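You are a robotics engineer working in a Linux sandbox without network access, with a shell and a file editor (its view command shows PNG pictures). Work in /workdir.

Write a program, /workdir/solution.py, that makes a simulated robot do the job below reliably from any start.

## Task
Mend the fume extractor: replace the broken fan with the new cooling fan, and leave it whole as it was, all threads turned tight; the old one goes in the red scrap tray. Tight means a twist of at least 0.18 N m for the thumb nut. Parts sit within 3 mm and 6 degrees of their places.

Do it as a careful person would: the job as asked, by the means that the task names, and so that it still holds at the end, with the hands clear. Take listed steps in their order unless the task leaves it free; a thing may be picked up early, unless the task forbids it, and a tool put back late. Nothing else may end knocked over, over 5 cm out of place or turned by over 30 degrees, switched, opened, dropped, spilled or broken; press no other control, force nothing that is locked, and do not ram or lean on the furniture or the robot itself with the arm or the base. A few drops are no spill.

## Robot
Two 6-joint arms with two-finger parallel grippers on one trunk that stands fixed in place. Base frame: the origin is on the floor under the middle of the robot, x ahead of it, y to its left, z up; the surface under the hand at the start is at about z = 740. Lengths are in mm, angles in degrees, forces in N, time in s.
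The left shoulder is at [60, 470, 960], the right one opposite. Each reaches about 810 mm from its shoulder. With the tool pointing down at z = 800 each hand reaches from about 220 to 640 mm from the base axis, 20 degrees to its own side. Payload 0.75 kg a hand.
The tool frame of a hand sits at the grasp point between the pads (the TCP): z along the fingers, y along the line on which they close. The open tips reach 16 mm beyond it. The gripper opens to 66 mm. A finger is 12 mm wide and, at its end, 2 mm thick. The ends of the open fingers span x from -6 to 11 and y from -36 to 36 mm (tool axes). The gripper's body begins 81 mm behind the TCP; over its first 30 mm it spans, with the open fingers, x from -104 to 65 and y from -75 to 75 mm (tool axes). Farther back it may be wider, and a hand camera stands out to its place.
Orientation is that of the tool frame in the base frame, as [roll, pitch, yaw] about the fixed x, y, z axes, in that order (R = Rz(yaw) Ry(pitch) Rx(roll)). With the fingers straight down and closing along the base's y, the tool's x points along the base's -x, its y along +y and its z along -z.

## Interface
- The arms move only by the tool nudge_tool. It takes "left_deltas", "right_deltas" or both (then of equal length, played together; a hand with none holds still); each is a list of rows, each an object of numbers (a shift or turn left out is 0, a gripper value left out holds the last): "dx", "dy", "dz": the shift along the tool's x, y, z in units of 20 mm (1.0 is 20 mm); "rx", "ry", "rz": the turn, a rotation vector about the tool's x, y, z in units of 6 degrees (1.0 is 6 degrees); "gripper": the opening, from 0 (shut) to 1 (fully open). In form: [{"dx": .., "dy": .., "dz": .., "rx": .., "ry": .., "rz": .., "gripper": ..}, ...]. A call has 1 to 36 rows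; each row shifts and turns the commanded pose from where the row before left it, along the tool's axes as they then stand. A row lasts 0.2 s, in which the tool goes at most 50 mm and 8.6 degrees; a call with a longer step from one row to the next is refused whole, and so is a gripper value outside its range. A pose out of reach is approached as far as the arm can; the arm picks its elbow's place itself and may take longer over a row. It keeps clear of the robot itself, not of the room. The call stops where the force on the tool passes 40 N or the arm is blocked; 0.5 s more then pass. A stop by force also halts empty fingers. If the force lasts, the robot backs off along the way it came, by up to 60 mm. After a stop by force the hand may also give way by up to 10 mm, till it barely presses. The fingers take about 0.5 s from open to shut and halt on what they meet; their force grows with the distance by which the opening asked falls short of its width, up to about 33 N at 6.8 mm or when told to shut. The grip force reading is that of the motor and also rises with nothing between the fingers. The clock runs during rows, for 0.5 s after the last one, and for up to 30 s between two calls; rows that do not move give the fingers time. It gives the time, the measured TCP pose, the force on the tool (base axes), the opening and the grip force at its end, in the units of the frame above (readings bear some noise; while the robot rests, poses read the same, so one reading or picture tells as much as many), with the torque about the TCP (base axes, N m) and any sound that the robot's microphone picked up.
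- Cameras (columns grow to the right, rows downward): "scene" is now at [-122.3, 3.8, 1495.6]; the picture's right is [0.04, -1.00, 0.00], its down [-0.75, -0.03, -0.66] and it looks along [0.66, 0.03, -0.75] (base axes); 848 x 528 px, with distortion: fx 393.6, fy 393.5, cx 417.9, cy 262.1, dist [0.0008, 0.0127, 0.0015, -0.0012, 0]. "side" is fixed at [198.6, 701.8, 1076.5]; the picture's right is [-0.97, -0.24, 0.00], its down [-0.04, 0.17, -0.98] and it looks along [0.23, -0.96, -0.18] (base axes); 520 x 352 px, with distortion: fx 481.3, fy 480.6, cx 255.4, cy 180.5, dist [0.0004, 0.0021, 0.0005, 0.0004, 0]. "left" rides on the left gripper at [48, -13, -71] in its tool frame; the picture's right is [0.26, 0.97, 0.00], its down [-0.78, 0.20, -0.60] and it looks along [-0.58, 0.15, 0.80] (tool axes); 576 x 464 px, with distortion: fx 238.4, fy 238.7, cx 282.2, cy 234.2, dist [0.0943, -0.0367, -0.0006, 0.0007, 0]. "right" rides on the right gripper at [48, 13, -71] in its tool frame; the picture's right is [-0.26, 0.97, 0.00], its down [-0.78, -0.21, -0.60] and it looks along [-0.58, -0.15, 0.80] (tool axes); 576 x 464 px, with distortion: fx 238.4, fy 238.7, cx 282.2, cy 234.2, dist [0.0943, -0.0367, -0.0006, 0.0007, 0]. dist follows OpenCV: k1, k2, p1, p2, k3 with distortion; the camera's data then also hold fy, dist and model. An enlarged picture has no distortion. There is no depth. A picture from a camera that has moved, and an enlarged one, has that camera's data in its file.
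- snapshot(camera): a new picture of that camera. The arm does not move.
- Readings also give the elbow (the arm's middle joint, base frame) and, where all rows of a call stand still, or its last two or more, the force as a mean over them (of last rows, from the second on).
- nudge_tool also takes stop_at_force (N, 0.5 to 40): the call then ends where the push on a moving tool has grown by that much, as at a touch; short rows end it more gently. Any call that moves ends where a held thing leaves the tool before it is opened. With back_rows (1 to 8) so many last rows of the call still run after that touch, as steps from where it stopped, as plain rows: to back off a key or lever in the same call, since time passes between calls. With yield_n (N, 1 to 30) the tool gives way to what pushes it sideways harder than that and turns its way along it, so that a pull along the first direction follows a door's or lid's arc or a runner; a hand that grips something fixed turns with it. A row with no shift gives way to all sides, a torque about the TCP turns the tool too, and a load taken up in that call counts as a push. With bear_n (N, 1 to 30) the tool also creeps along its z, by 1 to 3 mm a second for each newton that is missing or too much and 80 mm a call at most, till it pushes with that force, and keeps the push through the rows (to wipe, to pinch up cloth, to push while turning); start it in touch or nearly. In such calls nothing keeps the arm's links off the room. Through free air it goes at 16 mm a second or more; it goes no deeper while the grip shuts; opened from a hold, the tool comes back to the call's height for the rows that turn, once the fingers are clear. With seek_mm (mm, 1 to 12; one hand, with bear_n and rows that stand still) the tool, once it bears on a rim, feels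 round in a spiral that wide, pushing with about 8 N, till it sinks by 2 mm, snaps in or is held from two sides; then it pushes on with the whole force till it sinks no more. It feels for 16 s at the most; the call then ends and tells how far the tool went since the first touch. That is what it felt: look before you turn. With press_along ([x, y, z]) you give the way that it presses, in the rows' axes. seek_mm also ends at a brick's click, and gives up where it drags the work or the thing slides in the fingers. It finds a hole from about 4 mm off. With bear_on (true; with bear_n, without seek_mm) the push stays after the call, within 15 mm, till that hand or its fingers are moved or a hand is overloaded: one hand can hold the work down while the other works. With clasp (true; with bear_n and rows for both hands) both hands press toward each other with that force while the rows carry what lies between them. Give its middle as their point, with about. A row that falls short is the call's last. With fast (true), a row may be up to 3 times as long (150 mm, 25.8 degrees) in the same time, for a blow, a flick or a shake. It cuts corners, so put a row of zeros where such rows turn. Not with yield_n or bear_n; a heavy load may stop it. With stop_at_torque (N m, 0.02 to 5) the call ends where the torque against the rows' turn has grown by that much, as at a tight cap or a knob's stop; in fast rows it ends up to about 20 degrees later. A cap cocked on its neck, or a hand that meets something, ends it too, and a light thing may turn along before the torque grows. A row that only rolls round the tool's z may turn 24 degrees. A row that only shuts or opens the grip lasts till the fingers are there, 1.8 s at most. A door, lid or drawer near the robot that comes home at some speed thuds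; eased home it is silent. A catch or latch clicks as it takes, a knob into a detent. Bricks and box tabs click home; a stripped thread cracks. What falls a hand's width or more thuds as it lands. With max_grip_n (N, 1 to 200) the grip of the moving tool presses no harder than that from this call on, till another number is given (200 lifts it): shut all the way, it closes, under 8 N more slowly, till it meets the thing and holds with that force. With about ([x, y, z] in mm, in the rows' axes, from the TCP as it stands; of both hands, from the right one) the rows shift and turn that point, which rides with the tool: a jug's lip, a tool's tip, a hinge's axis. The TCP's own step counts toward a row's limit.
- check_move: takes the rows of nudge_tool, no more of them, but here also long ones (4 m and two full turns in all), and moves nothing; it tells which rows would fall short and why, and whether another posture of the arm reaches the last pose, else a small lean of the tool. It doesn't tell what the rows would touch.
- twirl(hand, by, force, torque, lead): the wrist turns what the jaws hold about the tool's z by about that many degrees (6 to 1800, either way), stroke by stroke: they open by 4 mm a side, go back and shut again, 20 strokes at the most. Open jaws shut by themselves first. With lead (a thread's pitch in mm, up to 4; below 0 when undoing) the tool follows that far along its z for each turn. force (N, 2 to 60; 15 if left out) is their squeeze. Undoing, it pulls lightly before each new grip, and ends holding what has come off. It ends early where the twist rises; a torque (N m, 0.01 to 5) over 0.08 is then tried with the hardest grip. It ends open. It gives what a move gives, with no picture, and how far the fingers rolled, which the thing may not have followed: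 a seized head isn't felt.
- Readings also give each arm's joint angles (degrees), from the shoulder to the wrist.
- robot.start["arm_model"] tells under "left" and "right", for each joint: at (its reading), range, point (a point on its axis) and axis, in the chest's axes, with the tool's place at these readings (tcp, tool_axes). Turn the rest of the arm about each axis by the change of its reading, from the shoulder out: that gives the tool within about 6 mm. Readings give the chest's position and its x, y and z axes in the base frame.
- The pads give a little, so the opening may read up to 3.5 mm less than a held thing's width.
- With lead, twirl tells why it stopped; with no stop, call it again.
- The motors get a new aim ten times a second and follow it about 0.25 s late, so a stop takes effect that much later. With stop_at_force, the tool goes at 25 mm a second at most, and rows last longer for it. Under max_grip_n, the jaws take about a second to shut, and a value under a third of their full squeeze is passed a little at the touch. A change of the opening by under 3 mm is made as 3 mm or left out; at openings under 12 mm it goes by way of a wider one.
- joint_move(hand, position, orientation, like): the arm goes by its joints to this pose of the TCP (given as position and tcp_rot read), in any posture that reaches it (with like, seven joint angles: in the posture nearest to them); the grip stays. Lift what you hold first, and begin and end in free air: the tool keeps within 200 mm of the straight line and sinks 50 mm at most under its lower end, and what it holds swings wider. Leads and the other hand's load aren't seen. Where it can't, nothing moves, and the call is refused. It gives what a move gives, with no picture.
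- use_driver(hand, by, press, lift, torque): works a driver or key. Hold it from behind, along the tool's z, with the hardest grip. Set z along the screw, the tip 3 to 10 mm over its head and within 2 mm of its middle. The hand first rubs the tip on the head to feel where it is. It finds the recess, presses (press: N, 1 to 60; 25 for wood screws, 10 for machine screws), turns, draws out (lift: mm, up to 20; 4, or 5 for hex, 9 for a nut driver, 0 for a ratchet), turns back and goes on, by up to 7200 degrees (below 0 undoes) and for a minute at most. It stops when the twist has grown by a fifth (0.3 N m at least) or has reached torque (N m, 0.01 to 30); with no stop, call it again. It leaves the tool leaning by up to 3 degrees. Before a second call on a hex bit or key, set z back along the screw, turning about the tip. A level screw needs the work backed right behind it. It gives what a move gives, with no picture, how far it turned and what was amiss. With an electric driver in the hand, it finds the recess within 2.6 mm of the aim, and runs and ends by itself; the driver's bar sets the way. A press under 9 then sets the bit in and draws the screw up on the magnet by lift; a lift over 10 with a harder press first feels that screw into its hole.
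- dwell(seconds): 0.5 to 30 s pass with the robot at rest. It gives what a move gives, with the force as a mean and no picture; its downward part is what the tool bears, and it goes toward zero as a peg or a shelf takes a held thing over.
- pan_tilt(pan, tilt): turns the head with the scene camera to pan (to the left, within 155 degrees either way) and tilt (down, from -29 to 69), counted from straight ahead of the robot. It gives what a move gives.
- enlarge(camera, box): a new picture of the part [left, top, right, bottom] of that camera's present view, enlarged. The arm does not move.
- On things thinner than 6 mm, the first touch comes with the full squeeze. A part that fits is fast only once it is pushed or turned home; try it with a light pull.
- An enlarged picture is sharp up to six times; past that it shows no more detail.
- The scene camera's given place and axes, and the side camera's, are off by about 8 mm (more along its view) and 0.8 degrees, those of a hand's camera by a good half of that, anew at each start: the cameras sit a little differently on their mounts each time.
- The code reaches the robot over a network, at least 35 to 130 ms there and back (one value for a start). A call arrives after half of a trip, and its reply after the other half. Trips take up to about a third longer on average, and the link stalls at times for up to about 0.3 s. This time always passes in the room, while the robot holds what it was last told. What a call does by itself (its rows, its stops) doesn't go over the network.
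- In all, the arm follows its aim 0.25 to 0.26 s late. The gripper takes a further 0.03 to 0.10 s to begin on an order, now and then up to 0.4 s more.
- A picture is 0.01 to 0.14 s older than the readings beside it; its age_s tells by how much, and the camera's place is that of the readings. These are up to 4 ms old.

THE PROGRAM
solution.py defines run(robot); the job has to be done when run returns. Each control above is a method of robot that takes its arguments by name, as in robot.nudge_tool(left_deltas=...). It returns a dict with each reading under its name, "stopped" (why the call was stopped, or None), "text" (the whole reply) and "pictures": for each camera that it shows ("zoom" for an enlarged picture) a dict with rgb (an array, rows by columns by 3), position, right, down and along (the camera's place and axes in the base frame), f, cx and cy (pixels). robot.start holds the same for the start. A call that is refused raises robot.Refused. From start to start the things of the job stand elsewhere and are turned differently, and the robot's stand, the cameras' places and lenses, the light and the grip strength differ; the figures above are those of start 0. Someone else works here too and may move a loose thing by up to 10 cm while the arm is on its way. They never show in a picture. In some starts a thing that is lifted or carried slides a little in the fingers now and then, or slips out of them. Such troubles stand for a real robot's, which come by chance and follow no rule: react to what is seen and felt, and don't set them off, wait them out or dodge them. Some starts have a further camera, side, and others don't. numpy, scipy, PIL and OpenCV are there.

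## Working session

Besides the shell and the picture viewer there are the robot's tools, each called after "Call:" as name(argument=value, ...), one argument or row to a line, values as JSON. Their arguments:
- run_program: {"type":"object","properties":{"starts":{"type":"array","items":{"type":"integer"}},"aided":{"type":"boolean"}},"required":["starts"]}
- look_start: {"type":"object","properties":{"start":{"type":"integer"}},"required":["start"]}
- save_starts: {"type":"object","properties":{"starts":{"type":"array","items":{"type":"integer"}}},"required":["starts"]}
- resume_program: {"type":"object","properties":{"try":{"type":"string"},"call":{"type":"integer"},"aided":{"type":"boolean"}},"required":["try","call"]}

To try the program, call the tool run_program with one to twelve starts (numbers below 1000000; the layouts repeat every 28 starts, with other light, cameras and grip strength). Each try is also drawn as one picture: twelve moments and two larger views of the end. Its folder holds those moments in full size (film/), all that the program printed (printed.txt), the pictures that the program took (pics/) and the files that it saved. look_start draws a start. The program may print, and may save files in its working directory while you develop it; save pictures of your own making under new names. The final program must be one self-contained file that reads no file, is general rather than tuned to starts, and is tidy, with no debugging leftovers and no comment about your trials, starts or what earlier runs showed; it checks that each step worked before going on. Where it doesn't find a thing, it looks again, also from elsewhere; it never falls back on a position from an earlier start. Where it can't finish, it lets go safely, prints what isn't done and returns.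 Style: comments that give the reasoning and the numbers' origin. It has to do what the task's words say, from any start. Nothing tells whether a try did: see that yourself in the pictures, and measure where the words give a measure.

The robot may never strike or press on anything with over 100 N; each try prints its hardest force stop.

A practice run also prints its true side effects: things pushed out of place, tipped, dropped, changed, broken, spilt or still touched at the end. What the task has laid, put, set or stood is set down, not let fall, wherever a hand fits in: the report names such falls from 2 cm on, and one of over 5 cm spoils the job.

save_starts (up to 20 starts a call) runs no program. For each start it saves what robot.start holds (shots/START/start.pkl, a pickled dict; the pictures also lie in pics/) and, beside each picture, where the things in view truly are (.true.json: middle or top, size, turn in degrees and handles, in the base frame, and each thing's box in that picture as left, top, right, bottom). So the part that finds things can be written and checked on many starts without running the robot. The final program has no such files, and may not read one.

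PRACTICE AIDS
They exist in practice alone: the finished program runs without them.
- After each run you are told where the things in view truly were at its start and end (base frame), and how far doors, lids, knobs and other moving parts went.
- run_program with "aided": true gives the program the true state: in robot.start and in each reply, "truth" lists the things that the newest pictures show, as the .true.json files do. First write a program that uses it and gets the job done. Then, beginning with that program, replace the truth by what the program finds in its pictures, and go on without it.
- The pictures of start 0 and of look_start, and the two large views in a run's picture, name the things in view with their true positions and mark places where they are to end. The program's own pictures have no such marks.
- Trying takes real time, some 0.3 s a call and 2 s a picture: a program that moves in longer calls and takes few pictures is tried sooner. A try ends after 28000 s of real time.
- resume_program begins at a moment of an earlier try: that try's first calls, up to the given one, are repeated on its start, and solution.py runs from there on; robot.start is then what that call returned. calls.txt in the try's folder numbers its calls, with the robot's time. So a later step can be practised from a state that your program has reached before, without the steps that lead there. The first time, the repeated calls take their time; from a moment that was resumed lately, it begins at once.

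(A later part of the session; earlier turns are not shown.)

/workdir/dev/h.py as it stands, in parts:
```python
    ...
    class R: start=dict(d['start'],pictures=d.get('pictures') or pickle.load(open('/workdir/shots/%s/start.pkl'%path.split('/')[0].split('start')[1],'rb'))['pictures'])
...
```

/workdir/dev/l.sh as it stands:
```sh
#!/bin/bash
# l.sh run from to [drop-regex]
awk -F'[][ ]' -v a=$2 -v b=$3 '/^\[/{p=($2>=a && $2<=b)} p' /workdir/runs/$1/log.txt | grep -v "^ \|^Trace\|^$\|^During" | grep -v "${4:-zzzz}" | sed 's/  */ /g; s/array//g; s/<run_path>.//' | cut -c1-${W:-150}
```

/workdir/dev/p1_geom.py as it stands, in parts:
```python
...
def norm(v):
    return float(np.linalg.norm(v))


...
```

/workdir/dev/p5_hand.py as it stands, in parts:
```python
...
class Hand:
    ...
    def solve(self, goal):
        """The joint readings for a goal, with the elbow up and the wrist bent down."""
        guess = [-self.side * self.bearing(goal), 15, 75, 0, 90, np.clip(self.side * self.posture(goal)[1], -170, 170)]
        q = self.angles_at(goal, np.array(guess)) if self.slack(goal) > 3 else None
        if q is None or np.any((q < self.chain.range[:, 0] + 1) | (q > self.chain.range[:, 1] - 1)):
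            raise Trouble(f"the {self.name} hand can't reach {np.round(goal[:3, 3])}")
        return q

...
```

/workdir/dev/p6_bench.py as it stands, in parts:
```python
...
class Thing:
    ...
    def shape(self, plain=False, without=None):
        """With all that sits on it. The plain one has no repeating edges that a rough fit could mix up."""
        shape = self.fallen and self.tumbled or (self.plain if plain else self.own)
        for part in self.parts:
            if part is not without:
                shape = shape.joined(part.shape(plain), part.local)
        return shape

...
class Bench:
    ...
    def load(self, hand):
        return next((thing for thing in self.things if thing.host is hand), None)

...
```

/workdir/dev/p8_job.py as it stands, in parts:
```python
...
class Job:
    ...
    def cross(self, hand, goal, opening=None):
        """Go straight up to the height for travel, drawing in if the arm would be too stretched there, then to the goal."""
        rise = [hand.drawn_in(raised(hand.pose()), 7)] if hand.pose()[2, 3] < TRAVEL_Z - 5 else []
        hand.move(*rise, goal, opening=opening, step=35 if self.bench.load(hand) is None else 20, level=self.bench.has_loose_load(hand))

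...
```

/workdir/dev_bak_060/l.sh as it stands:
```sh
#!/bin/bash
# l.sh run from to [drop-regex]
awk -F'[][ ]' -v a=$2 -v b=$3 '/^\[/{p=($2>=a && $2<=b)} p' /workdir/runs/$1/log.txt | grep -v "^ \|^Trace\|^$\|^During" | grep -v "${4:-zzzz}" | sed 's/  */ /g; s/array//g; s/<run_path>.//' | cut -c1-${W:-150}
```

```bash
cd /workdir/runs/074_start329; python3 - <<'E'
import cv2,numpy as np
a=[cv2.imread('pics/426_zoom.png'),cv2.imread('pics/000_scene.png')]
a=[cv2.resize(x,None,fx=520/x.shape[0],fy=520/x.shape[0]) for x in a]
cv2.imwrite('/tmp/a.png',np.hstack(a))
E
cat pics/000_scene.true.json 2>/dev/null | head -c 1500; cat /workdir/dev/p5_hand.py | sed -n 1,200p
```

```text
# ----------------------------------------------------------------------------------------------
# One arm: where it truly is, and how it gets somewhere
# ----------------------------------------------------------------------------------------------

DOWN = turn("y", 180)  # the tool pointing down, its camera on the -x side
ROW_KEYS = ("dx", "dy", "dz", "rx", "ry", "rz")
ARM, WRIST = 605.0, 199.7  # from the shoulder to the wrist when stretched, and from there to the TCP
# Degrees by which each joint stays behind its command, measured by moving to and fro at 500 mm
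# of reach: SAG whichever way it moved, DRAG in the way it moved.
SAG = np.array([0.0, -1.25, -0.37, 0.0, 0.0, 0.0])
DRAG = np.array([0.11, 0.93, 0.48, 0.17, 0.24, 0.12])
STIFFNESS = np.array([200.0, 200.0, 200.0, 40.0, 40.0, 10.0])  # N m per radian


class Trouble(Exception):
    """A step did not go as planned."""


class Link:
    """The robot with its latest readings."""

    def __init__(self, robot):
        self.robot, self.state = robot, robot.start

    def call(self, name, **arguments):
        try:
            reply = getattr(self.robot, name)(**arguments)
        except self.robot.Refused as refusal:
            raise Trouble(f"{name} was refused: {refusal}") from None
        if "left_position" in reply:
            self.state = reply
        return reply

    def picture(self, camera, box=None):
        if box is None:
            return View(self.call("snapshot", camera=camera)["pictures"][camera])
        return View(self.call("enlarge", camera=camera, box=[int(round(b)) for b in box])["pictures"]["zoom"])


class Hand:
    def __init__(self, link, name):
        self.link, self.name, self.side = link, name, 1 if name == "left" else -1
        start = link.state
        chest = frame(np.array(start["chest axes"], float).T, start["chest position"])
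        self.chain = Chain(start["arm_model"][name], chest)
        self.aim = self.chain.home.copy()  # the commanded pose, as joint angles
        self.mount = shift(48, -13 * self.side, -71) @ turn("xyz", [-36.64, 0, 90 - 14.84 * self.side])
        # The true pose is that of the readings with six joint offsets (radians) and a shift (mm).
        self.error = np.zeros(9)
        self.doubt = np.diag(np.r_[np.radians([0.6, 0.6, 0.8, 2, 2, 3]), 15, 15, 6] ** 2)
        self.fixed_at = self.angles()
        self.sag, self.drag = np.zeros(6), np.ones(6)  # how this arm differs from SAG and DRAG
        self.heading = np.zeros(6)  # which way each joint is being pulled
        self.camera = View(start["pictures"][name])

    def read(self, what):
        return self.link.state[f"{self.name}_{what}"]

    def angles(self):
        return np.array(self.read("joint angles"), float)[self.chain.used]

    def fine_angles(self):
        """The joint angles that go with the pose reading, which is the finer one in position."""
        q = self.chain.solve(self.reading(), self.angles())
        return self.angles() if q is None else q

    def gap(self):
        return float(self.read("finger_gap"))

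    def reading(self):
        return shift(*self.read("position")) @ turn("xyz", self.read("tcp_rot"))

    def pose_at(self, q):
        """Where the tool truly is at these joint readings."""
        return shift(*self.error[6:]) @ self.chain.pose(q + np.degrees(self.error[:6]))

    def angles_at(self, goal, q):
        """The joint readings near q at which it is truly at the goal, or None."""
        offsets = np.degrees(self.error[:6])
        q = self.chain.solve(shift(*-self.error[6:]) @ goal, q + offsets)
        return None if q is None else q - offsets

    def pose(self):
        """Where the tool truly is now."""
        q = self.angles()
        return self.pose_at(q) @ inv(self.chain.pose(q)) @ self.reading()

    def wrist(self, goals):
        """The way from the shoulder to the wrist, for one pose of the tool or many."""
        return goals[..., :3, 3] - WRIST * goals[..., :3, 2] - self.error[6:] - self.chain.points[1]

    def bearing(self, goals):
        wrist = self.wrist(goals)
        return np.degrees(np.arctan2(wrist[..., 1], wrist[..., 0]))

    def posture(self, goals):
        """About how far the wrist is bent down and its last joint is turned from the middle.

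        Upper arm and forearm are nearly of one length, which tells the forearm's way."""
        wrist = self.wrist(goals)
        across, stretch = unit(np.cross(UP, wrist)), np.minimum(np.linalg.norm(wrist, axis=-1, keepdims=True) / ARM, 1)
        forearm = stretch * unit(wrist) + np.sqrt(1 - stretch ** 2) * np.cross(across, unit(wrist))
        hinge = np.cross(forearm, goals[..., :3, 2])
        bend = np.arctan2(np.sum(hinge * across, -1), np.sum(forearm * goals[..., :3, 2], -1))
        roll = np.arctan2(-np.sum(hinge * goals[..., :3, 0], -1), np.sum(hinge * goals[..., :3, 1], -1))
        return np.degrees(bend), np.degrees(roll)

    def slack(self, goals):
        """By how many mm the wrist stays within the stretched arm's length."""
        return ARM - np.linalg.norm(self.wrist(goals), axis=-1)

    def drawn_in(self, goal, slack):
        """The goal, moved level toward the shoulder as far as it takes to have that slack."""
        wrist = self.wrist(goal)
        beyond = norm(wrist[:2]) - np.sqrt((ARM - slack) ** 2 - wrist[2] ** 2)
        return shift(*-max(beyond, 0) * unit(wrist[:2])) @ goal

    def solve(self, goal):
        """The joint readings for a goal, with the elbow up and the wrist bent down."""
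        guess = [-self.side * self.bearing(goal), 15, 75, 0, 90, np.clip(self.side * self.posture(goal)[1], -170, 170)]
        q = self.angles_at(goal, np.array(guess)) if self.slack(goal) > 3 else None
        if q is None or np.any((q < self.chain.range[:, 0] + 1) | (q > self.chain.range[:, 1] - 1)):
            raise Trouble(f"the {self.name} hand can't reach {np.round(goal[:3, 3])}")
        return q

    def rows(self, start, end):
        """The rows from one command to the next, each with the command that it ends at."""
        rolls = np.allclose(start[:5], end[:5], atol=1e-9)
        most = 23.5 if rolls else 8.0  # a row may turn by 8.6 degrees, or roll by 24, and go 50 mm
        for count in itertools.count(max(1, int(np.ceil(np.abs(end - start).max() / most)))):
            aims = np.linspace(start, end, count + 1)
            poses = [self.chain.pose(q) for q in aims]
            steps = np.array([twist(inv(before) @ after) for before, after in zip(poses, poses[1:])])
            steps[:, 3:] = np.degrees(steps[:, 3:])
            if all(norm(step[:3]) < 45 and norm(step[3:]) < most + 0.1 for step in steps):
                rows = [dict(zip(ROW_KEYS, (step / [20, 20, 20, 6, 6, 6]).tolist())) for step in steps]
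                return [({"rz": row["rz"]} if rolls else row, aim) for row, aim in zip(rows, aims[1:])]

    def play(self, path, opening=None, **options):
        """Command joint angles one after the other; a lone number in the path is a gap for the fingers.

        opening: a gap that they take on the way. Tells whether an asked-for stop on torque came."""
        plan, aim, self.heading = [], self.aim, np.zeros(6)
        for end in path:
            plan += [({"gripper": min(end / 66, 1.0)}, aim)] if np.isscalar(end) else self.rows(aim, end)
            aim = plan[-1][1]
        if opening is not None:
            plan[0][0]["gripper"] = opening / 66
        for first in range(0, len(plan), 36):
            rows, aims = zip(*plan[first:first + 36])
            stopped = self.link.call("nudge_tool", **{f"{self.name}_deltas": list(rows)}, **options)["stopped"]
            self.aim = aims[-1]
            if stopped:
                self.rebase()
                if "torque" in stopped and "stop_at_torque" in options:
                    return True
                raise Trouble(f"the {self.name} hand was stopped: {stopped}")
        return False

    def line(self, start, end, step, level):
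        """Joint angles along a straight line, in steps that fit a row.

        A leaning tool that turns round by its last joint would tip its load. With `level` the lean
        turns round with it, and the arm draws in where that takes more reach."""
        A, B = self.pose_at(start), self.pose_at(end)
        poses = [self.pose_at(q) for q in np.linspace(start, end, 5)]
        turned = sum(angle_of(inv(a) @ b) for a, b in zip(poses, poses[1:]))
        count = max(1, int(np.ceil(max(norm(B[:3, 3] - A[:3, 3]) / step, turned / 7.0))))
        path = []
        for share in np.arange(1, count + 1) / count:
            q, mean = start + share * (end - start), A + share * (B - A)
            goal = frame(self.pose_at(q)[:3, :3], mean[:3, 3])
            if level:
                up = goal[:3, :3] @ unit(mean[2, :3])
                goal[:3, :3] = Rotation.from_rotvec(unit(np.cross(up, UP)) * np.arccos(min(up[2], 1))).as_matrix() @ goal[:3, :3]
                goal = self.drawn_in(goal, min(self.slack(A), self.slack(B), 20))
            straight = self.angles_at(goal, q)
            path.append(q if straight is None else straight)
        return path

    def friction(self, q):
        """A joint comes to rest short of its command: by a sag, plus a drag in the way it moved."""
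        _, points, _ = self.chain.joints(q)
        load = norm((points[4] - points[1])[:2]) / 500  # the shoulder's grows with the arm's lever
        return SAG * [1, load, 1, 1, 1, 1] + self.sag, DRAG * [1, load, 1, 1, 1, 1] * self.drag

    def rest(self):
        """The command that holds the arm where it is, with no joint pulling."""
        q = self.fine_angles()
        return q + self.friction(q)[0]

    def pushing(self, q, force):
        """What to add to the command so that the tool pushes with this force (N, base axes)."""
        T, points, axes = self.chain.joints(q)
        return np.degrees(np.cross(axes, T[:3, 3] - points) @ force / 1000 / STIFFNESS)

    def rebase(self):
        """Rows only add to the last command, so set that to a known pose."""
```

View /tmp/a.png

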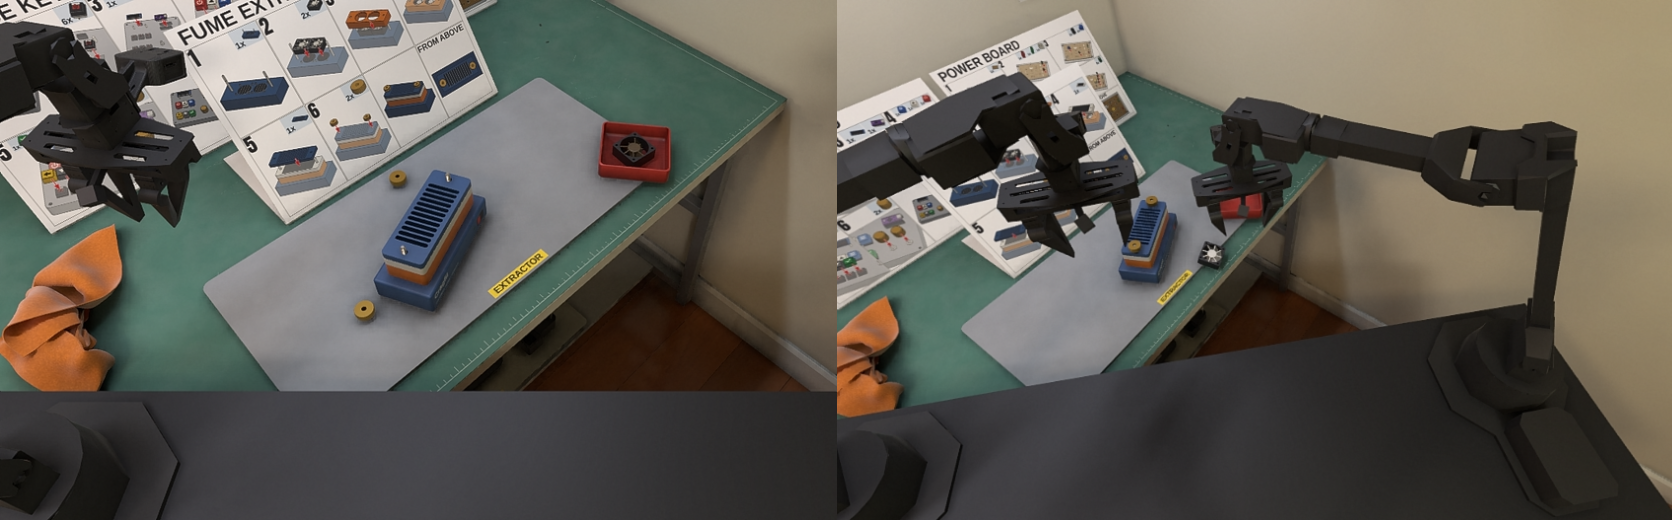

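```bash
cd /workdir; ls shots | tr '\n' ' '; python3 - <<'E'
import json,glob,numpy as np
for s in (21,14,0,1,2,3,4,5):
    f=glob.glob(f'/workdir/shots/{s}/pics/*scene.true.json')
    if not f: continue
    d=json.load(open(f[0])); d=d if isinstance(d,list) else d.get('things',d)
    print(s)
    for t in d:
        if any(w in t['name'] for w in ('leaflet','board','cloth')) or s==21: print('  ',{k:v for k,v in t.items() if k!='box'})
E
```

```text
0 1 10 11 12 13 14 15 16 17 18 19 2 20 21 22 23 24 25 26 27 3 4 5 6 7 8 9 21
   {'name': 'fume extractor base', 'centre': [496.0, 93.0, 797.0], 'size': [180.0, 84.0, 99.0], 'yaw': -18.0, 'tilt': 0, 'foot_top_z': [748.0, 847.0]}
   {'name': 'cooling fan', 'centre': [452.0, -41.0, 757.0], 'size': [50.0, 50.0, 20.0], 'yaw': -26.0, 'tilt': 14, 'foot_top_z': [740.0, 774.0]}
   {'name': 'fan shroud', 'centre': [496.0, 93.0, 800.0], 'size': [152.0, 58.0, 24.0], 'yaw': -18.0, 'tilt': 0, 'foot_top_z': [788.0, 812.0]}
   {'name': 'carbon filter', 'centre': [496.0, 93.0, 818.0], 'size': [152.0, 58.0, 13.0], 'yaw': -18.0, 'tilt': 0, 'foot_top_z': [812.0, 825.0]}
   {'name': 'intake grille', 'centre': [496.0, 93.0, 830.0], 'size': [152.0, 58.0, 10.0], 'yaw': -18.0, 'tilt': 0, 'foot_top_z': [825.0, 835.0]}
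   {'name': 'thumb nut', 'centre': [434.0, 113.0, 842.0], 'size': [26.0, 26.0, 14.0], 'yaw': -18.0, 'tilt': 0, 'foot_top_z': [835.0, 849.0]}
   {'name': 'thumb nut', 'centre': [558.0, 74.0, 842.0], 'size': [26.0, 26.0, 14.0], 'yaw': -18.0, 'tilt': 0, 'foot_top_z': [835.0, 849.0]}
   {'name': 'red scrap tray', 'top': [608.0, -130.0, 752.0], 'size': [102.0, 92.0], 'yaw': 83.0}
   {'name': 'grey parts board', 'centre': [484.0, 145.0, 744.0], 'size': [640.0, 300.0, 8.0], 'yaw': -45.0, 'tilt': 0, 'foot_top_z': [740.0, 748.0]}
   {'name': 'red scrap tray', 'centre': [608.0, -130.0, 763.0], 'size': [110.0, 100.0, 30.0], 'yaw': 83.0, 'tilt': 0, 'foot_top_z': [748.0, 778.0]}
   {'name': 'fume extractor leaflet', 'centre': [691.0, 313.0, 873.0], 'size': [420.0, 193.0, 265.0], 'yaw': -44.0, 'tilt': 0, 'foot_top_z': [740.0, 1005.0]}
14
   {'name': 'grey parts board', 'centre': [555.0, 74.0, 744.0], 'size': [640.0, 300.0, 8.0], 'yaw': -45.0, 'tilt': 0, 'foot_top_z': [740.0, 748.0]}
   {'name': 'orange cloth', 'centre': [373.0, 552.0, 766.0], 'corners': [[259.0, 481.0, 754.0], [534.0, 560.0, 756.0], [528.0, 597.0, 741.0], [263.0, 501.0, 741.0]], 'top_z': 827.0, 'own_corners': [[263.0, 501.0, 741.0], [380.0, 582.0, 741.0], [528.0, 597.0, 741.0], [304.0, 541.0, 800.0]], 'lies_open': 0.19}
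   {'name': 'fume extractor leaflet', 'centre': [746.0, 265.0, 873.0], 'size': [420.0, 193.0, 265.0], 'yaw': -45.0, 'tilt': 0, 'foot_top_z': [740.0, 1005.0]}
0
   {'name': 'grey parts board', 'centre': [445.0, -37.0, 744.0], 'size': [640.0, 300.0, 8.0], 'yaw': -91.0, 'tilt': 0, 'foot_top_z': [740.0, 748.0]}
   {'name': 'fume extractor leaflet', 'centre': [715.0, -40.0, 873.0], 'size': [420.0, 193.0, 265.0], 'yaw': -90.0, 'tilt': 0, 'foot_top_z': [740.0, 1005.0]}
1
   {'name': 'grey parts board', 'centre': [437.0, -21.0, 744.0], 'size': [640.0, 300.0, 8.0], 'yaw': -89.0, 'tilt': 0, 'foot_top_z': [740.0, 748.0]}
   {'name': 'fume extractor leaflet', 'centre': [713.0, -31.0, 873.0], 'size': [420.0, 193.0, 265.0], 'yaw': -89.0, 'tilt': 0, 'foot_top_z': [740.0, 1005.0]}
2
   {'name': 'grey parts board', 'centre': [446.0, -57.0, 744.0], 'size': [640.0, 300.0, 8.0], 'yaw': -90.0, 'tilt': 0, 'foot_top_z': [740.0, 748.0]}
   {'name': 'fume extractor leaflet', 'centre': [715.0, -90.0, 873.0], 'size': [420.0, 193.0, 265.0], 'yaw': -90.0, 'tilt': 0, 'foot_top_z': [740.0, 1005.0]}
3
   {'name': 'grey parts board', 'centre': [429.0, -4.0, 744.0], 'size': [640.0, 300.0, 8.0], 'yaw': -92.0, 'tilt': 0, 'foot_top_z': [740.0, 748.0]}
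   {'name': 'fume extractor leaflet', 'centre': [710.0, -31.0, 873.0], 'size': [420.0, 193.0, 265.0], 'yaw': -92.0, 'tilt': 0, 'foot_top_z': [740.0, 1005.0]}
4
   {'name': 'grey parts board', 'centre': [391.0, -81.0, 744.0], 'size': [640.0, 300.0, 8.0], 'yaw': -88.0, 'tilt': 0, 'foot_top_z': [740.0, 748.0]}
   {'name': 'fume extractor leaflet', 'centre': [665.0, -40.0, 873.0], 'size': [420.0, 193.0, 265.0], 'yaw': -90.0, 'tilt': 0, 'foot_top_z': [740.0, 1005.0]}
5
   {'name': 'grey parts board', 'centre': [444.0, -46.0, 744.0], 'size': [640.0, 300.0, 8.0], 'yaw': -90.0, 'tilt': 0, 'foot_top_z': [740.0, 748.0]}
   {'name': 'fume extractor leaflet', 'centre': [715.0, -40.0, 873.0], 'size': [420.0, 193.0, 265.0], 'yaw': -90.0, 'tilt': 0, 'foot_top_z': [740.0, 1005.0]}
```

```bash
cd /workdir; cat > solution.py <<'E'
def run(robot):
    print({k:v for k,v in robot.start.items() if k.startswith('left')})
    robot.snapshot(camera='scene')
    robot.enlarge(camera='scene',box=[150,60,510,330])
    robot.snapshot(camera='left')
    try: robot.snapshot(camera='side')
    except Exception as e: print(e)
E
```

```text
(no output)
```

Call:
resume_program(
  try="074_start329",
  call=381,
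  aided=true,
)

```text
start 329: the program ran to its end; ended at 723 s after 4 calls; force stops 1, the hardest at 45 N; side effects: none; picture: runs/075_start329/film.png
truly, at the start (base frame, mm): fume extractor base middle [496.0, 93.0, 797.0], turned -18.0 degrees; cooling fan middle [452.0, -41.0, 757.0], turned -26.0 degrees; fan shroud middle [496.0, 93.0, 800.0], turned -18.0 degrees; carbon filter middle [496.0, 93.0, 818.0], turned -18.0 degrees; intake grille middle [496.0, 93.0, 830.0], turned -18.0 degrees; thumb nut middle [434.0, 113.0, 842.0], turned -18.0 degrees; thumb nut middle [558.0, 74.0, 842.0], turned -18.0 degrees; red scrap tray top [608.0, -130.0, 752.0], turned 83.0 degrees; red scrap tray middle [608.0, -130.0, 763.0], turned 83.0 degrees; grey parts board middle [484.0, 145.0, 744.0], turned -45.0 degrees
truly, at the end (base frame, mm): fume extractor base middle [420.0, 166.0, 797.0], turned -19.0 degrees; fan shroud middle [420.0, 165.0, 800.0], turned -19.0 degrees; carbon filter middle [420.0, 165.0, 818.0], turned -19.0 degrees; intake grille middle [420.0, 165.0, 830.0], turned -19.0 degrees; thumb nut middle [321.0, 245.0, 755.0], turned -159.0 degrees; thumb nut middle [554.0, 239.0, 755.0], turned -91.0 degrees; broken fan middle [611.0, -129.0, 762.0], turned -142.0 degrees; red scrap tray top [608.0, -130.0, 752.0], turned 83.0 degrees; grey parts board middle [484.0, 145.0, 744.0], turned -45.0 degrees; fume extractor leaflet middle [691.0, 313.0, 873.0], turned -44.0 degrees; orange cloth middle [302.0, 623.0, 766.0], its own corners [[192.0, 572.0, 741.0], [309.0, 653.0, 741.0], [457.0, 668.0, 741.0], [233.0, 612.0, 800.0]], 19% lying open
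{'left_position': [324.3, 253.2, 781.3], 'left_tcp_rot': [-174.7, -41.2, -131.8], 'left_wrist_force': [-0.5, 1.4, 3.6], 'left_torque': [-0.14, -0.27, 0.07], 'left_finger_gap': 37.3, 'left_finger_force': 0.1, 'left_joint angles': [17.5, 30.2, 0.0, 119.4, 49.7, 56.6, 29.6], 'left_elbow': [252.8, 409.0, 1189.1], "left joints allow a turn about the tool's z of": [200.0, -140.0]}
```

```bash
cd /workdir/runs/075_start329; ls pics; python3 - <<'E'
import cv2,numpy as np,glob
fs=sorted(glob.glob('pics/*zoom.png'))[-1:]+sorted(glob.glob('pics/*side.png'))[-1:]
print(fs)
a=[cv2.imread(f) for f in fs]
a=[cv2.resize(x,None,fx=600/x.shape[0],fy=600/x.shape[0]) for x in a]
cv2.imwrite('/tmp/a.png',np.hstack(a))
E
```

```text
424_scene.json
424_scene.png
425_zoom.json
425_zoom.png
426_left.json
426_left.png
427_side.json
427_side.png
['pics/425_zoom.png', 'pics/427_side.png']
```

View /tmp/a.png

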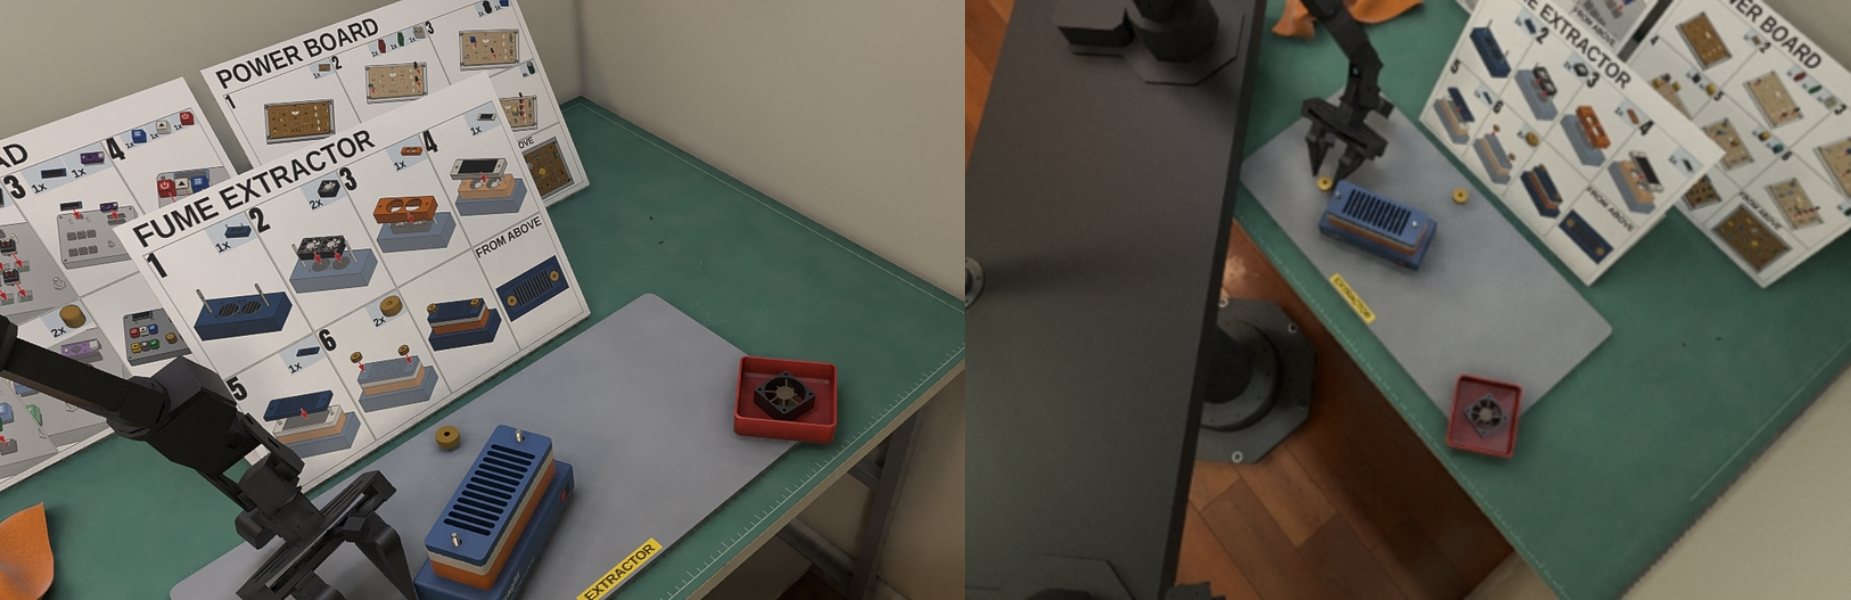

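```bash
cd /workdir; cat > solution.py <<'E'
def run(robot):
    robot.enlarge(camera='side',box=[180,45,280,135])
    robot.enlarge(camera='scene',box=[230,230,370,370])
    robot.enlarge(camera='left',box=[0,0,400,400])
E
```

```text
(no output)
```

Call:
resume_program(
  try="074_start329",
  call=381,
  aided=true,
)

```text
start 329: the program ran to its end; ended at 723 s after 3 calls; force stops 1, the hardest at 45 N; side effects: none; picture: runs/076_start329/film.png
truly, at the start (base frame, mm): fume extractor base middle [496.0, 93.0, 797.0], turned -18.0 degrees; cooling fan middle [452.0, -41.0, 757.0], turned -26.0 degrees; fan shroud middle [496.0, 93.0, 800.0], turned -18.0 degrees; carbon filter middle [496.0, 93.0, 818.0], turned -18.0 degrees; intake grille middle [496.0, 93.0, 830.0], turned -18.0 degrees; thumb nut middle [434.0, 113.0, 842.0], turned -18.0 degrees; thumb nut middle [558.0, 74.0, 842.0], turned -18.0 degrees; red scrap tray top [608.0, -130.0, 752.0], turned 83.0 degrees; red scrap tray middle [608.0, -130.0, 763.0], turned 83.0 degrees; grey parts board middle [484.0, 145.0, 744.0], turned -45.0 degrees
truly, at the end (base frame, mm): fume extractor base middle [420.0, 166.0, 797.0], turned -19.0 degrees; fan shroud middle [420.0, 165.0, 800.0], turned -19.0 degrees; carbon filter middle [420.0, 165.0, 818.0], turned -19.0 degrees; intake grille middle [420.0, 165.0, 830.0], turned -19.0 degrees; thumb nut middle [321.0, 245.0, 755.0], turned -159.0 degrees; thumb nut middle [554.0, 239.0, 755.0], turned -91.0 degrees; broken fan middle [611.0, -129.0, 762.0], turned -142.0 degrees; red scrap tray top [608.0, -130.0, 752.0], turned 83.0 degrees; grey parts board middle [484.0, 145.0, 744.0], turned -45.0 degrees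; fume extractor leaflet middle [691.0, 313.0, 873.0], turned -44.0 degrees; orange cloth middle [302.0, 623.0, 766.0], its own corners [[192.0, 572.0, 741.0], [309.0, 653.0, 741.0], [457.0, 668.0, 741.0], [233.0, 612.0, 800.0]], 19% lying open
```

```bash
cd /workdir/runs/076_start329; python3 - <<'E'
import cv2,numpy as np,glob
fs=sorted(glob.glob('pics/*zoom.png'))[-3:]
print(fs)
a=[cv2.imread(f) for f in fs]
a=[cv2.resize(x,None,fx=560/x.shape[0],fy=560/x.shape[0]) for x in a]
a=[(255*(x/255.)**0.65).astype(np.uint8) for x in a]
cv2.imwrite('/tmp/a.png',np.hstack(a))
E
```

```text
['pics/425_zoom.png', 'pics/426_zoom.png', 'pics/427_zoom.png']
```

View /tmp/a.png

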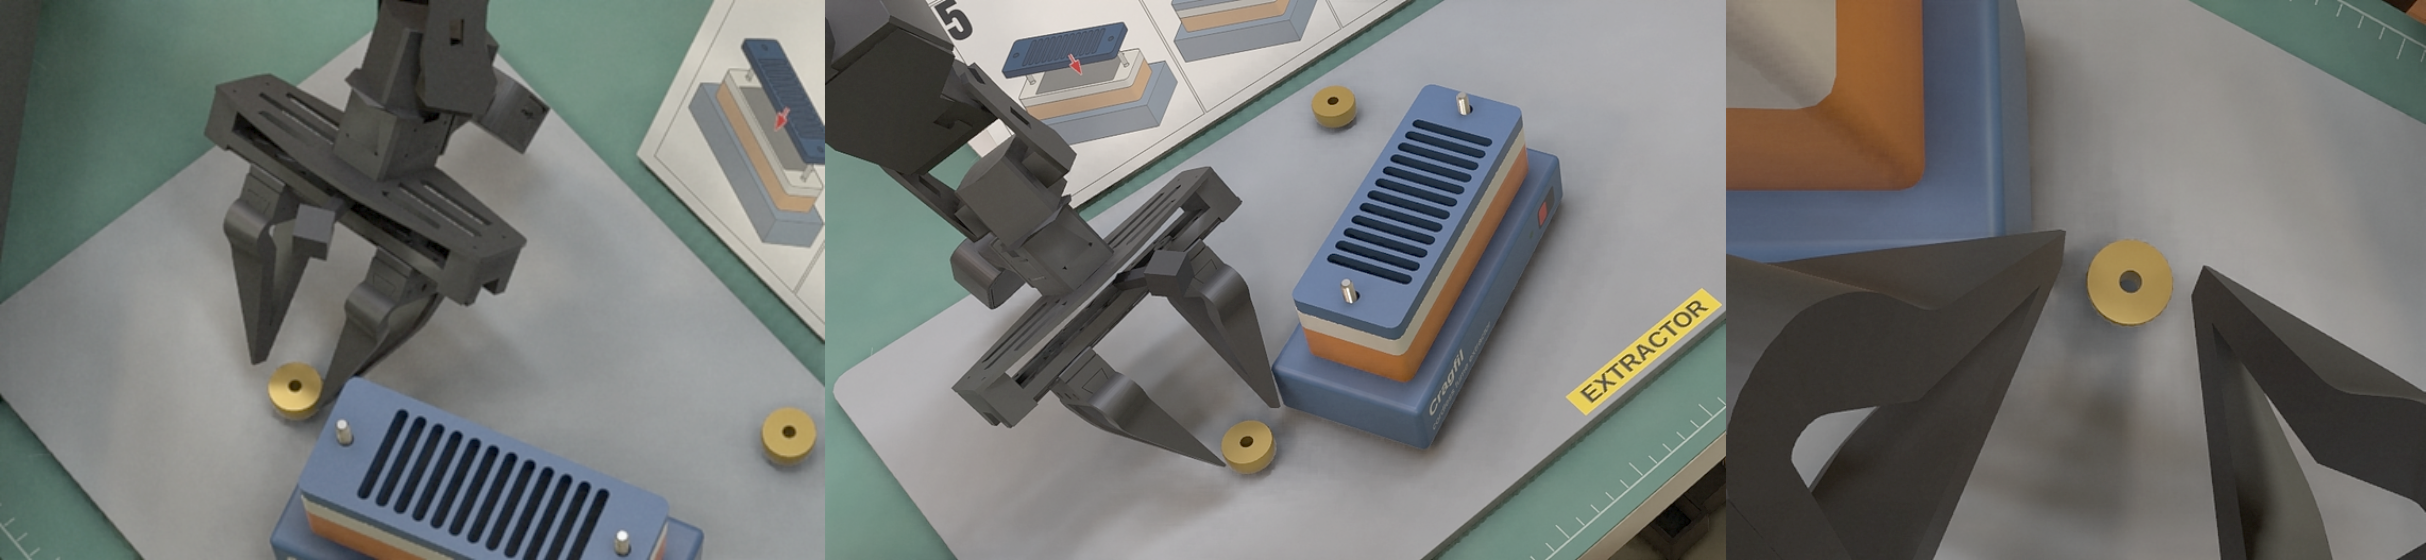

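```bash
cd /workdir/runs/076_start329; python3 - <<'E'
import cv2,numpy as np,json
from scipy.spatial.transform import Rotation as R
def ray(n,u,v):
    d=json.load(open(f'pics/{n}_zoom.json')); im=cv2.imread(f'pics/{n}_zoom.png'); s=im.shape[0]/560
    x=(u*s-d['cx'])/d['f']; y=(v*s-d['cy'])/d.get('fy',d['f'])
    r=np.array(d['along'])+x*np.array(d['right'])+y*np.array(d['down']); return np.array(d['position']),r/np.linalg.norm(r)
def tri(a,b):
    A=sum(np.eye(3)-np.outer(r,r) for p,r in (a,b)); B=sum((np.eye(3)-np.outer(r,r))@p for p,r in (a,b)); X=np.linalg.solve(A,B)
    return X,[np.linalg.norm(np.cross(X-p,r)) for p,r in (a,b)]
Rt=R.from_euler('xyz',[-174.7,-41.2,-131.8],degrees=True).as_matrix(); t=np.array([324.3,253.2,781.3])
np.set_printoptions(precision=1,suppress=True)
for name,a,b in (('nut',(294,385),(1246-825,441)),('stud',(342,424),(1346-825,282)),('block',(515,112),(982-825,272)),('tipL',(260,362),(1224-825,465)),('cam',(315,228),(1167-825,272))):
    X,e=tri(ray(425,*a),ray(426,*b)); print(name,X,np.round(e,1),'tool',Rt.T@(X-t))
E
```

```text
nut [323.  248.5 765.8] [2.3 2.3] tool [-7.  -0.8 14.7]
stud [359.9 190.  849.7] [1.5 1.5] tool [ 62.7 -71.7 -29.5]
block [415.  398.5 781. ] [7.6 7.6] tool [-127.2   18.9 -113.1]
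tipL [306.6 255.7 770.8] [1.5 1.5] tool [ 0.5 16.1 13. ]
cam [343.3 264.4 879.9] [1.3 1.3] tool [ 49.1 -14.8 -87. ]
```

```bash
cd /workdir/dev; W=170 ./l.sh 074_start329 432 449 "err left\|fit survey"; grep -n "choose thumb\|set_down\|DONE" ../runs/074_start329/log.txt | head -24 | sed 's/  */ /g; s/array//g' | cut -c1-230
```

```text
[432 823] retrieve
[432 823] choose thumb nut None
[432 823] choose cover ('left', 'lean 0', [([425. , 172.6, 788. , 161.3]), ([451.4, 327.7, 748. , 135.4])])
[432 823] choose thumb nut ('left', 'lean -40', [([325.9, 252.4, 748. , 31.1]), ([324.2, 312.8, 748. , -14.6])])
[432 823] grasp left thumb nut
[433 834] l 13 [38] [323.5 254.7 898.3] F [-5.1 1.6 0.8] Tz -0.15 gap 38.2 q6 52.3 
[434 836] l 7 [324.1 252.7 822.4] F [ 0.9 -0.5 2.5] Tz -0.14 gap 38.2 q6 41.5 
[435 836] fit look thumb nut 1.00 56 [-0.3 -0.1 -0.2 0. 0.1 -0. ]
[436 837] l 6 [321.6 251.7 788. ] F [0.8 0.2 1.6] Tz -0.1 gap 38.2 
[437 837] fit look thumb nut 1.00 56 [ 0.2 -0.1 0.1 0.1 0.1 0. ]
[438 839] l 5 [325.1 254.4 765.9] F [-4.2 5.4 6.2] Tz -0.09 gap 37.8 
[439 840] l 2 [14] [325.2 254.3 765.8] F [-0.4 0.2 -0.2] Tz 0.0 gap 24.8 grip 33 
[439 840] lift left
[440 842] l 6 [324.8 254.7 780.1] F [ 4. -1.3 -5.7] Tz 0.12 gap 24.8 grip 32 
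[441 842] fit find_load thumb nut 0.91 60 [ 0.5 -0.8 0.3 -1. -0.3 0.1]
[441 842] load [-1.3 -0. 19.5] tilt 40
[441 842] T nut[322,245,770]/-159/2
[441 842] set_down left
[442 846] l 15 [333.9 313.2 901.1] F [-5.7 1.6 0.2] Tz 0.07 gap 24.8 grip 32 
[443 848] l 9 [331.7 311.6 792.3] F [ 0.5 -0.6 1.2] Tz -0.09 gap 24.8 grip 33 
[444 848] fit find_load thumb nut 0.97 64 [ 0.1 -0.2 0.1 -0.7 -0.1 0. ]
[444 848] load [-1.2 -0.3 19.5] tilt 40
[444 848] T nut[320,304,781]/155/2
[445 850] l 4 [331.6 312.5 774.4] F [-4.1 1. 2.6] Tz 0.02 gap 24.8 grip 33 
[446 851] l 5 [333.2 312. 766.5] F [-5.8 2.7 11.1] Tz -0.03 gap 24.8 grip 33 
[446 851] release left thumb nut
[447 852] l 2 [38] [333.2 311.9 766.5] F [-1.8 0.1 -0.7] Tz 0.02 gap 37.8 
[448 854] l 5 [334.6 312.6 792.5] F [ 4.1 -1.8 -3. ] Tz 0.09 gap 37.8 
[449 854] fit look thumb nut 1.00 66 [-0.3 0.1 -0.5 -0.1 0.1 -0. ]
[449 854] T grille[421,165,830]/-19/0 nut[321,305,755]/156/0
[449 854] choose thumb nut ('left', 'lean 0', [([325.5, 312.4, 748. , -14.4]), ([363.4, 193.4, 835. , -78.7])])
[449 854] grasp left thumb nut
42:[22 31] DONE extractor[503 101 748 163] scrap[ 620 -124 748 83] cover[503 101 788 163] new[460 -32 748 65] thumb[565 81 835 163] thumb[441 120 835 163]
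100:[36 92] DONE extractor[430 163 748 162] scrap[ 620 -124 748 83] cover[430 163 788 162] new[460 -32 748 65] thumb[492 144 835 162] thumb[368 183 835 162]
188:[74 192] choose thumb nut ('left', 'lean -1', [([565.1, 243.6, 748. , 45.4])])
189:[74 192] set_down left
195:[77 201] SABOTAGE thumb nut set_down
208: return self.set_down(hand, choice[2][0], stop.host, looking)
212: File "solution.py", line 1916, in set_down
233:[90 222] choose thumb nut ('left', 'lean 0', [([563.3, 242.9, 744.1, 53. ])])
234:[91 223] DONE extractor[430 166 748 165] scrap[ 620 -124 748 83] cover[430 166 788 165] new[460 -32 748 65] thumb[563 243 748 53] thumb[367 183 835 165]
329:[132 326] choose thumb nut ('left', 'lean 1', [([310.1, 298.5, 748. , -14.6])])
330:[132 326] set_down left
344: return self.set_down(hand, choice[2][0], stop.host, looking)
348: File "solution.py", line 1913, in set_down
375:[145 348] choose thumb nut None
376:[145 348] choose thumb nut None
392:[159 369] choose thumb nut None
393:[159 369] choose thumb nut None
408:[173 389] choose thumb nut None
409:[173 389] choose thumb nut None
424:[187 410] choose thumb nut ('left', 'lean 8', [([327.7, 247.1, 747.6, 31.1])])
425:[188 412] DONE extractor[426 168 748 161] scrap[ 620 -124 748 83] cover[426 168 788 161] new[460 -32 748 65] thumb[563 243 748 53] thumb[328 247 748 31]
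449:[199 428] set_down left
463:[208 441] DONE extractor[426 168 748 161] scrap[ 620 -124 748 83] cover[450 330 748 135] new[460 -32 748 65] thumb[563 243 748 53] thumb[328 247 748 31]
467:[212 446] DONE extractor[426 168 748 161] scrap[ 620 -124 748 83] cover[450 330 748 135] new[460 -32 748 65] broken[451 160 788 161] sound[402 176 788 161] thumb[563 243 748 53] thumb[328 247 748 31]
```

```bash
cd /workdir/dev; cat ed.py; sed -n 1,135p p6_bench.py
```

```text
def sub(f,a,b):
    f='/workdir/dev/'+f; s=open(f).read(); assert s.count(a)==1,(f,s.count(a),a); open(f,'w').write(s.replace(a,b))
def cut(f,a,b,new):
    f='/workdir/dev/'+f; s=open(f).read(); i=s.index(a); j=s.index(b,i) if b else len(s); open(f,'w').write(s[:i]+new+s[j:])


# ----------------------------------------------------------------------------------------------
# What stands where
# ----------------------------------------------------------------------------------------------

# Colours as bounds on three logarithms, each against the grey board in the same picture:
# brightness, red over green, and green over blue.
BLUES = ((-9, -9, -9), (0.3, -0.06, -0.1))
REDS = ((-9, 0.5, -0.3), (9, 9, 0.3))
ORANGES = ((-9, 0.35, 0.25), (9, 9, 9))
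YELLOWS = ((-9, 0.0, 0.28), (9, 0.35, 9))
BLACKS = ((-9, -0.12, -0.1), (-0.4, 0.12, 0.1))
GREYS = ((-0.8, -0.15, -0.15), (0.2, 0.15, 0.15))  # the bare board, shadows included
GOOD_FIT = 0.55  # the share of edges that match is over 0.7 for a true fit, and under 0.45 by chance


class Thing:
    """A rigid thing. It lies loose, sits on another one, or is held: `local` is its pose on its host."""

    def __init__(self, name, shape, colour, period, plain=None, tumbled=None, level=DECK_Z):
        self.name, self.own, self.plain, self.tumbled, self.colour = name, shape, plain or shape, tumbled, colour
        self.seat = shift(z=level)  # where the cover, or a layer of it, belongs on the extractor
        self.period = period  # it looks the same when turned by so many degrees (0: by any)
        self.half, self.height = shape.tops[:, :2].max(0), shape.tops[:, 2].max()
        self.host, self.local, self.parts = None, None, []
        self.doubt = np.zeros(6)  # how far (three mm, three degrees) it may be from there
        self.missed = 0  # how many times in a row it wasn't seen there
        self.fallen = False  # since it slipped out of a hand, it may lie anyhow and on anything
        self.tip = 0  # about how it then lies: face up, on its side (90) or face down (180)
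        self.fumbled = 0  # how many times a hand failed to move it since

    def pose(self):
        return self.local if self.host is None else self.host.pose() @ self.local

    def put(self, host, local):
        if isinstance(self.host, Thing):
            self.host.parts.remove(self)
        if isinstance(host, Thing):
            host.parts.append(self)
        self.host, self.local = host, local

    def root(self):
        return self.host.root() if isinstance(self.host, Thing) else self

    def shape(self, plain=False, without=None):
        """With all that sits on it. The plain one has no repeating edges that a rough fit could mix up."""
        shape = self.fallen and self.tumbled or (self.plain if plain else self.own)
        for part in self.parts:
            if part is not without:
                shape = shape.joined(part.shape(plain), part.local)
        return shape

    def middle(self):
        return apply(self.pose(), self.height / 2 * UP)

    def top(self):
        """The height of its highest point."""
        tops = self.shape().tops
        return apply(self.pose(), np.vstack([tops, tops * [1, 1, 0]]))[:, 2].max()

    def tipped(self, angle):
        """Its pose on level ground when tipped by so much about y, with its middle over the origin."""
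        middle = np.abs(turn("y", angle)[2, [0, 2]]) @ [self.half[0], self.height / 2]
        return shift(z=middle) @ turn("y", angle) @ shift(z=-self.height / 2)

    def turns(self, pose):
        """All the poses that look like this one."""
        return np.array([pose @ turn("z", a) for a in range(0, 360, self.period or 30)])

    def least_turned(self, pose):
        """Of those, the one nearest to the way it lay before."""
        return pose if self.local is None else min(self.turns(pose), key=lambda other: angle_of(inv(self.local) @ other))


def find_board(view):
    """The board is the 640 x 300 mm patch that isn't green, with green mat around it."""
    cell = 6.0
    x, y = np.meshgrid(np.arange(100, 1000, cell), np.arange(-700, 700, cell))
    points = np.stack([x, y, np.full(x.shape, BOARD_Z)], -1)
    green = np.clip(view.tones(points) @ [-5, 10, -5] - 1, 0, 1) * view.inside(view.project(points))
    u, v = np.meshgrid(*[np.arange(-66, 67) * cell] * 2)
    found = []
    for yaw in range(-180, 0, 3):
        out = (np.abs(apply(turn("z", -yaw), np.stack([u, v, 0 * u], -1))[..., :2]) - BOARD_HALF).max(-1)
        band, edge, inner = (out > 3) & (out < 21), (out < -3) & (out > -21), out < -3
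        pattern = band / band.sum() - edge / edge.sum() - inner / inner.sum()
        scores = cv2.filter2D(green, -1, pattern, borderType=cv2.BORDER_CONSTANT)
        found.append((scores.max(), yaw, points.reshape(-1, 3)[np.argmax(scores)].tolist()))
    _, yaw, middle = max(found)
    return fit_shape(view, BOARD, upright(middle, yaw), [25, 25, 15, 1.5, 1.5, 4], (20, 10, 5, 3))


class Bench:
    """The robot's hands and cameras, and what they have shown of the things."""

    def __init__(self, robot):
        self.link = Link(robot)
        self.left, self.right = self.hands = Hand(self.link, "left"), Hand(self.link, "right")
        self.base = Thing("extractor", BASE, BLUES, 180)
        self.stack = Thing("cover", STACK, BLUES, 180, PLAIN_STACK)
        self.layers = [Thing("grille", make_grille(), BLUES, 180, make_grille(False), level=DECK_Z + 37),
                       Thing("filter", make_filter(), BLACKS, 180, level=DECK_Z + 24),
                       Thing("shroud", make_shroud(), ORANGES, 180)]  # these count only while the cover is apart
        self.nuts = {side: Thing("thumb nut", NUT, YELLOWS, 0, tumbled=TUMBLED_NUT) for side in SIDES}
        self.new_fan = Thing("new fan", WHITE_FAN, BLACKS, 90, tumbled=TUMBLED_FAN)
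        self.old_fan = Thing("broken fan", ANY_FAN, BLACKS, 90, tumbled=TUMBLED_FAN)
        self.kept_fan = Thing("sound fan", WHITE_FAN, BLACKS, 90)
        self.tray = Thing("scrap tray", TRAY, REDS, 180)
        self.things = [self.base, self.tray, self.stack, self.new_fan, self.old_fan, self.kept_fan,
                       *self.nuts.values(), *self.layers]
        self.stack.put(self.base, self.stack.seat)
        for side, nut in self.nuts.items():
            nut.put(self.base, nut_seat(side))
        self.board = None  # its pose
        self.overview = None  # the scene camera's whole picture, with its corrected pose
        self.clutter = np.zeros((0, 3))  # points where something lies that isn't known yet

    def roots(self, without=()):
        """The things whose place is known and that don't sit on another one."""
        return [t for t in self.things if t.local is not None and t.root() is t and t not in without]

    def load(self, hand):
        return next((thing for thing in self.things if thing.host is hand), None)

    def has_loose_load(self, hand):
        """The fingers grip only the lowest of the cover's layers; the others slide off at a tilt of 20 degrees."""
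        load = self.load(hand)
        return load is self.stack or load in self.layers and bool(load.parts)

    def cover(self):
        """Its pieces from the top down. With all layers back on the studs it is one piece again."""
        if all(layer.root() is self.base for layer in self.layers):
            for layer in self.layers:
                layer.put(None, None)
```

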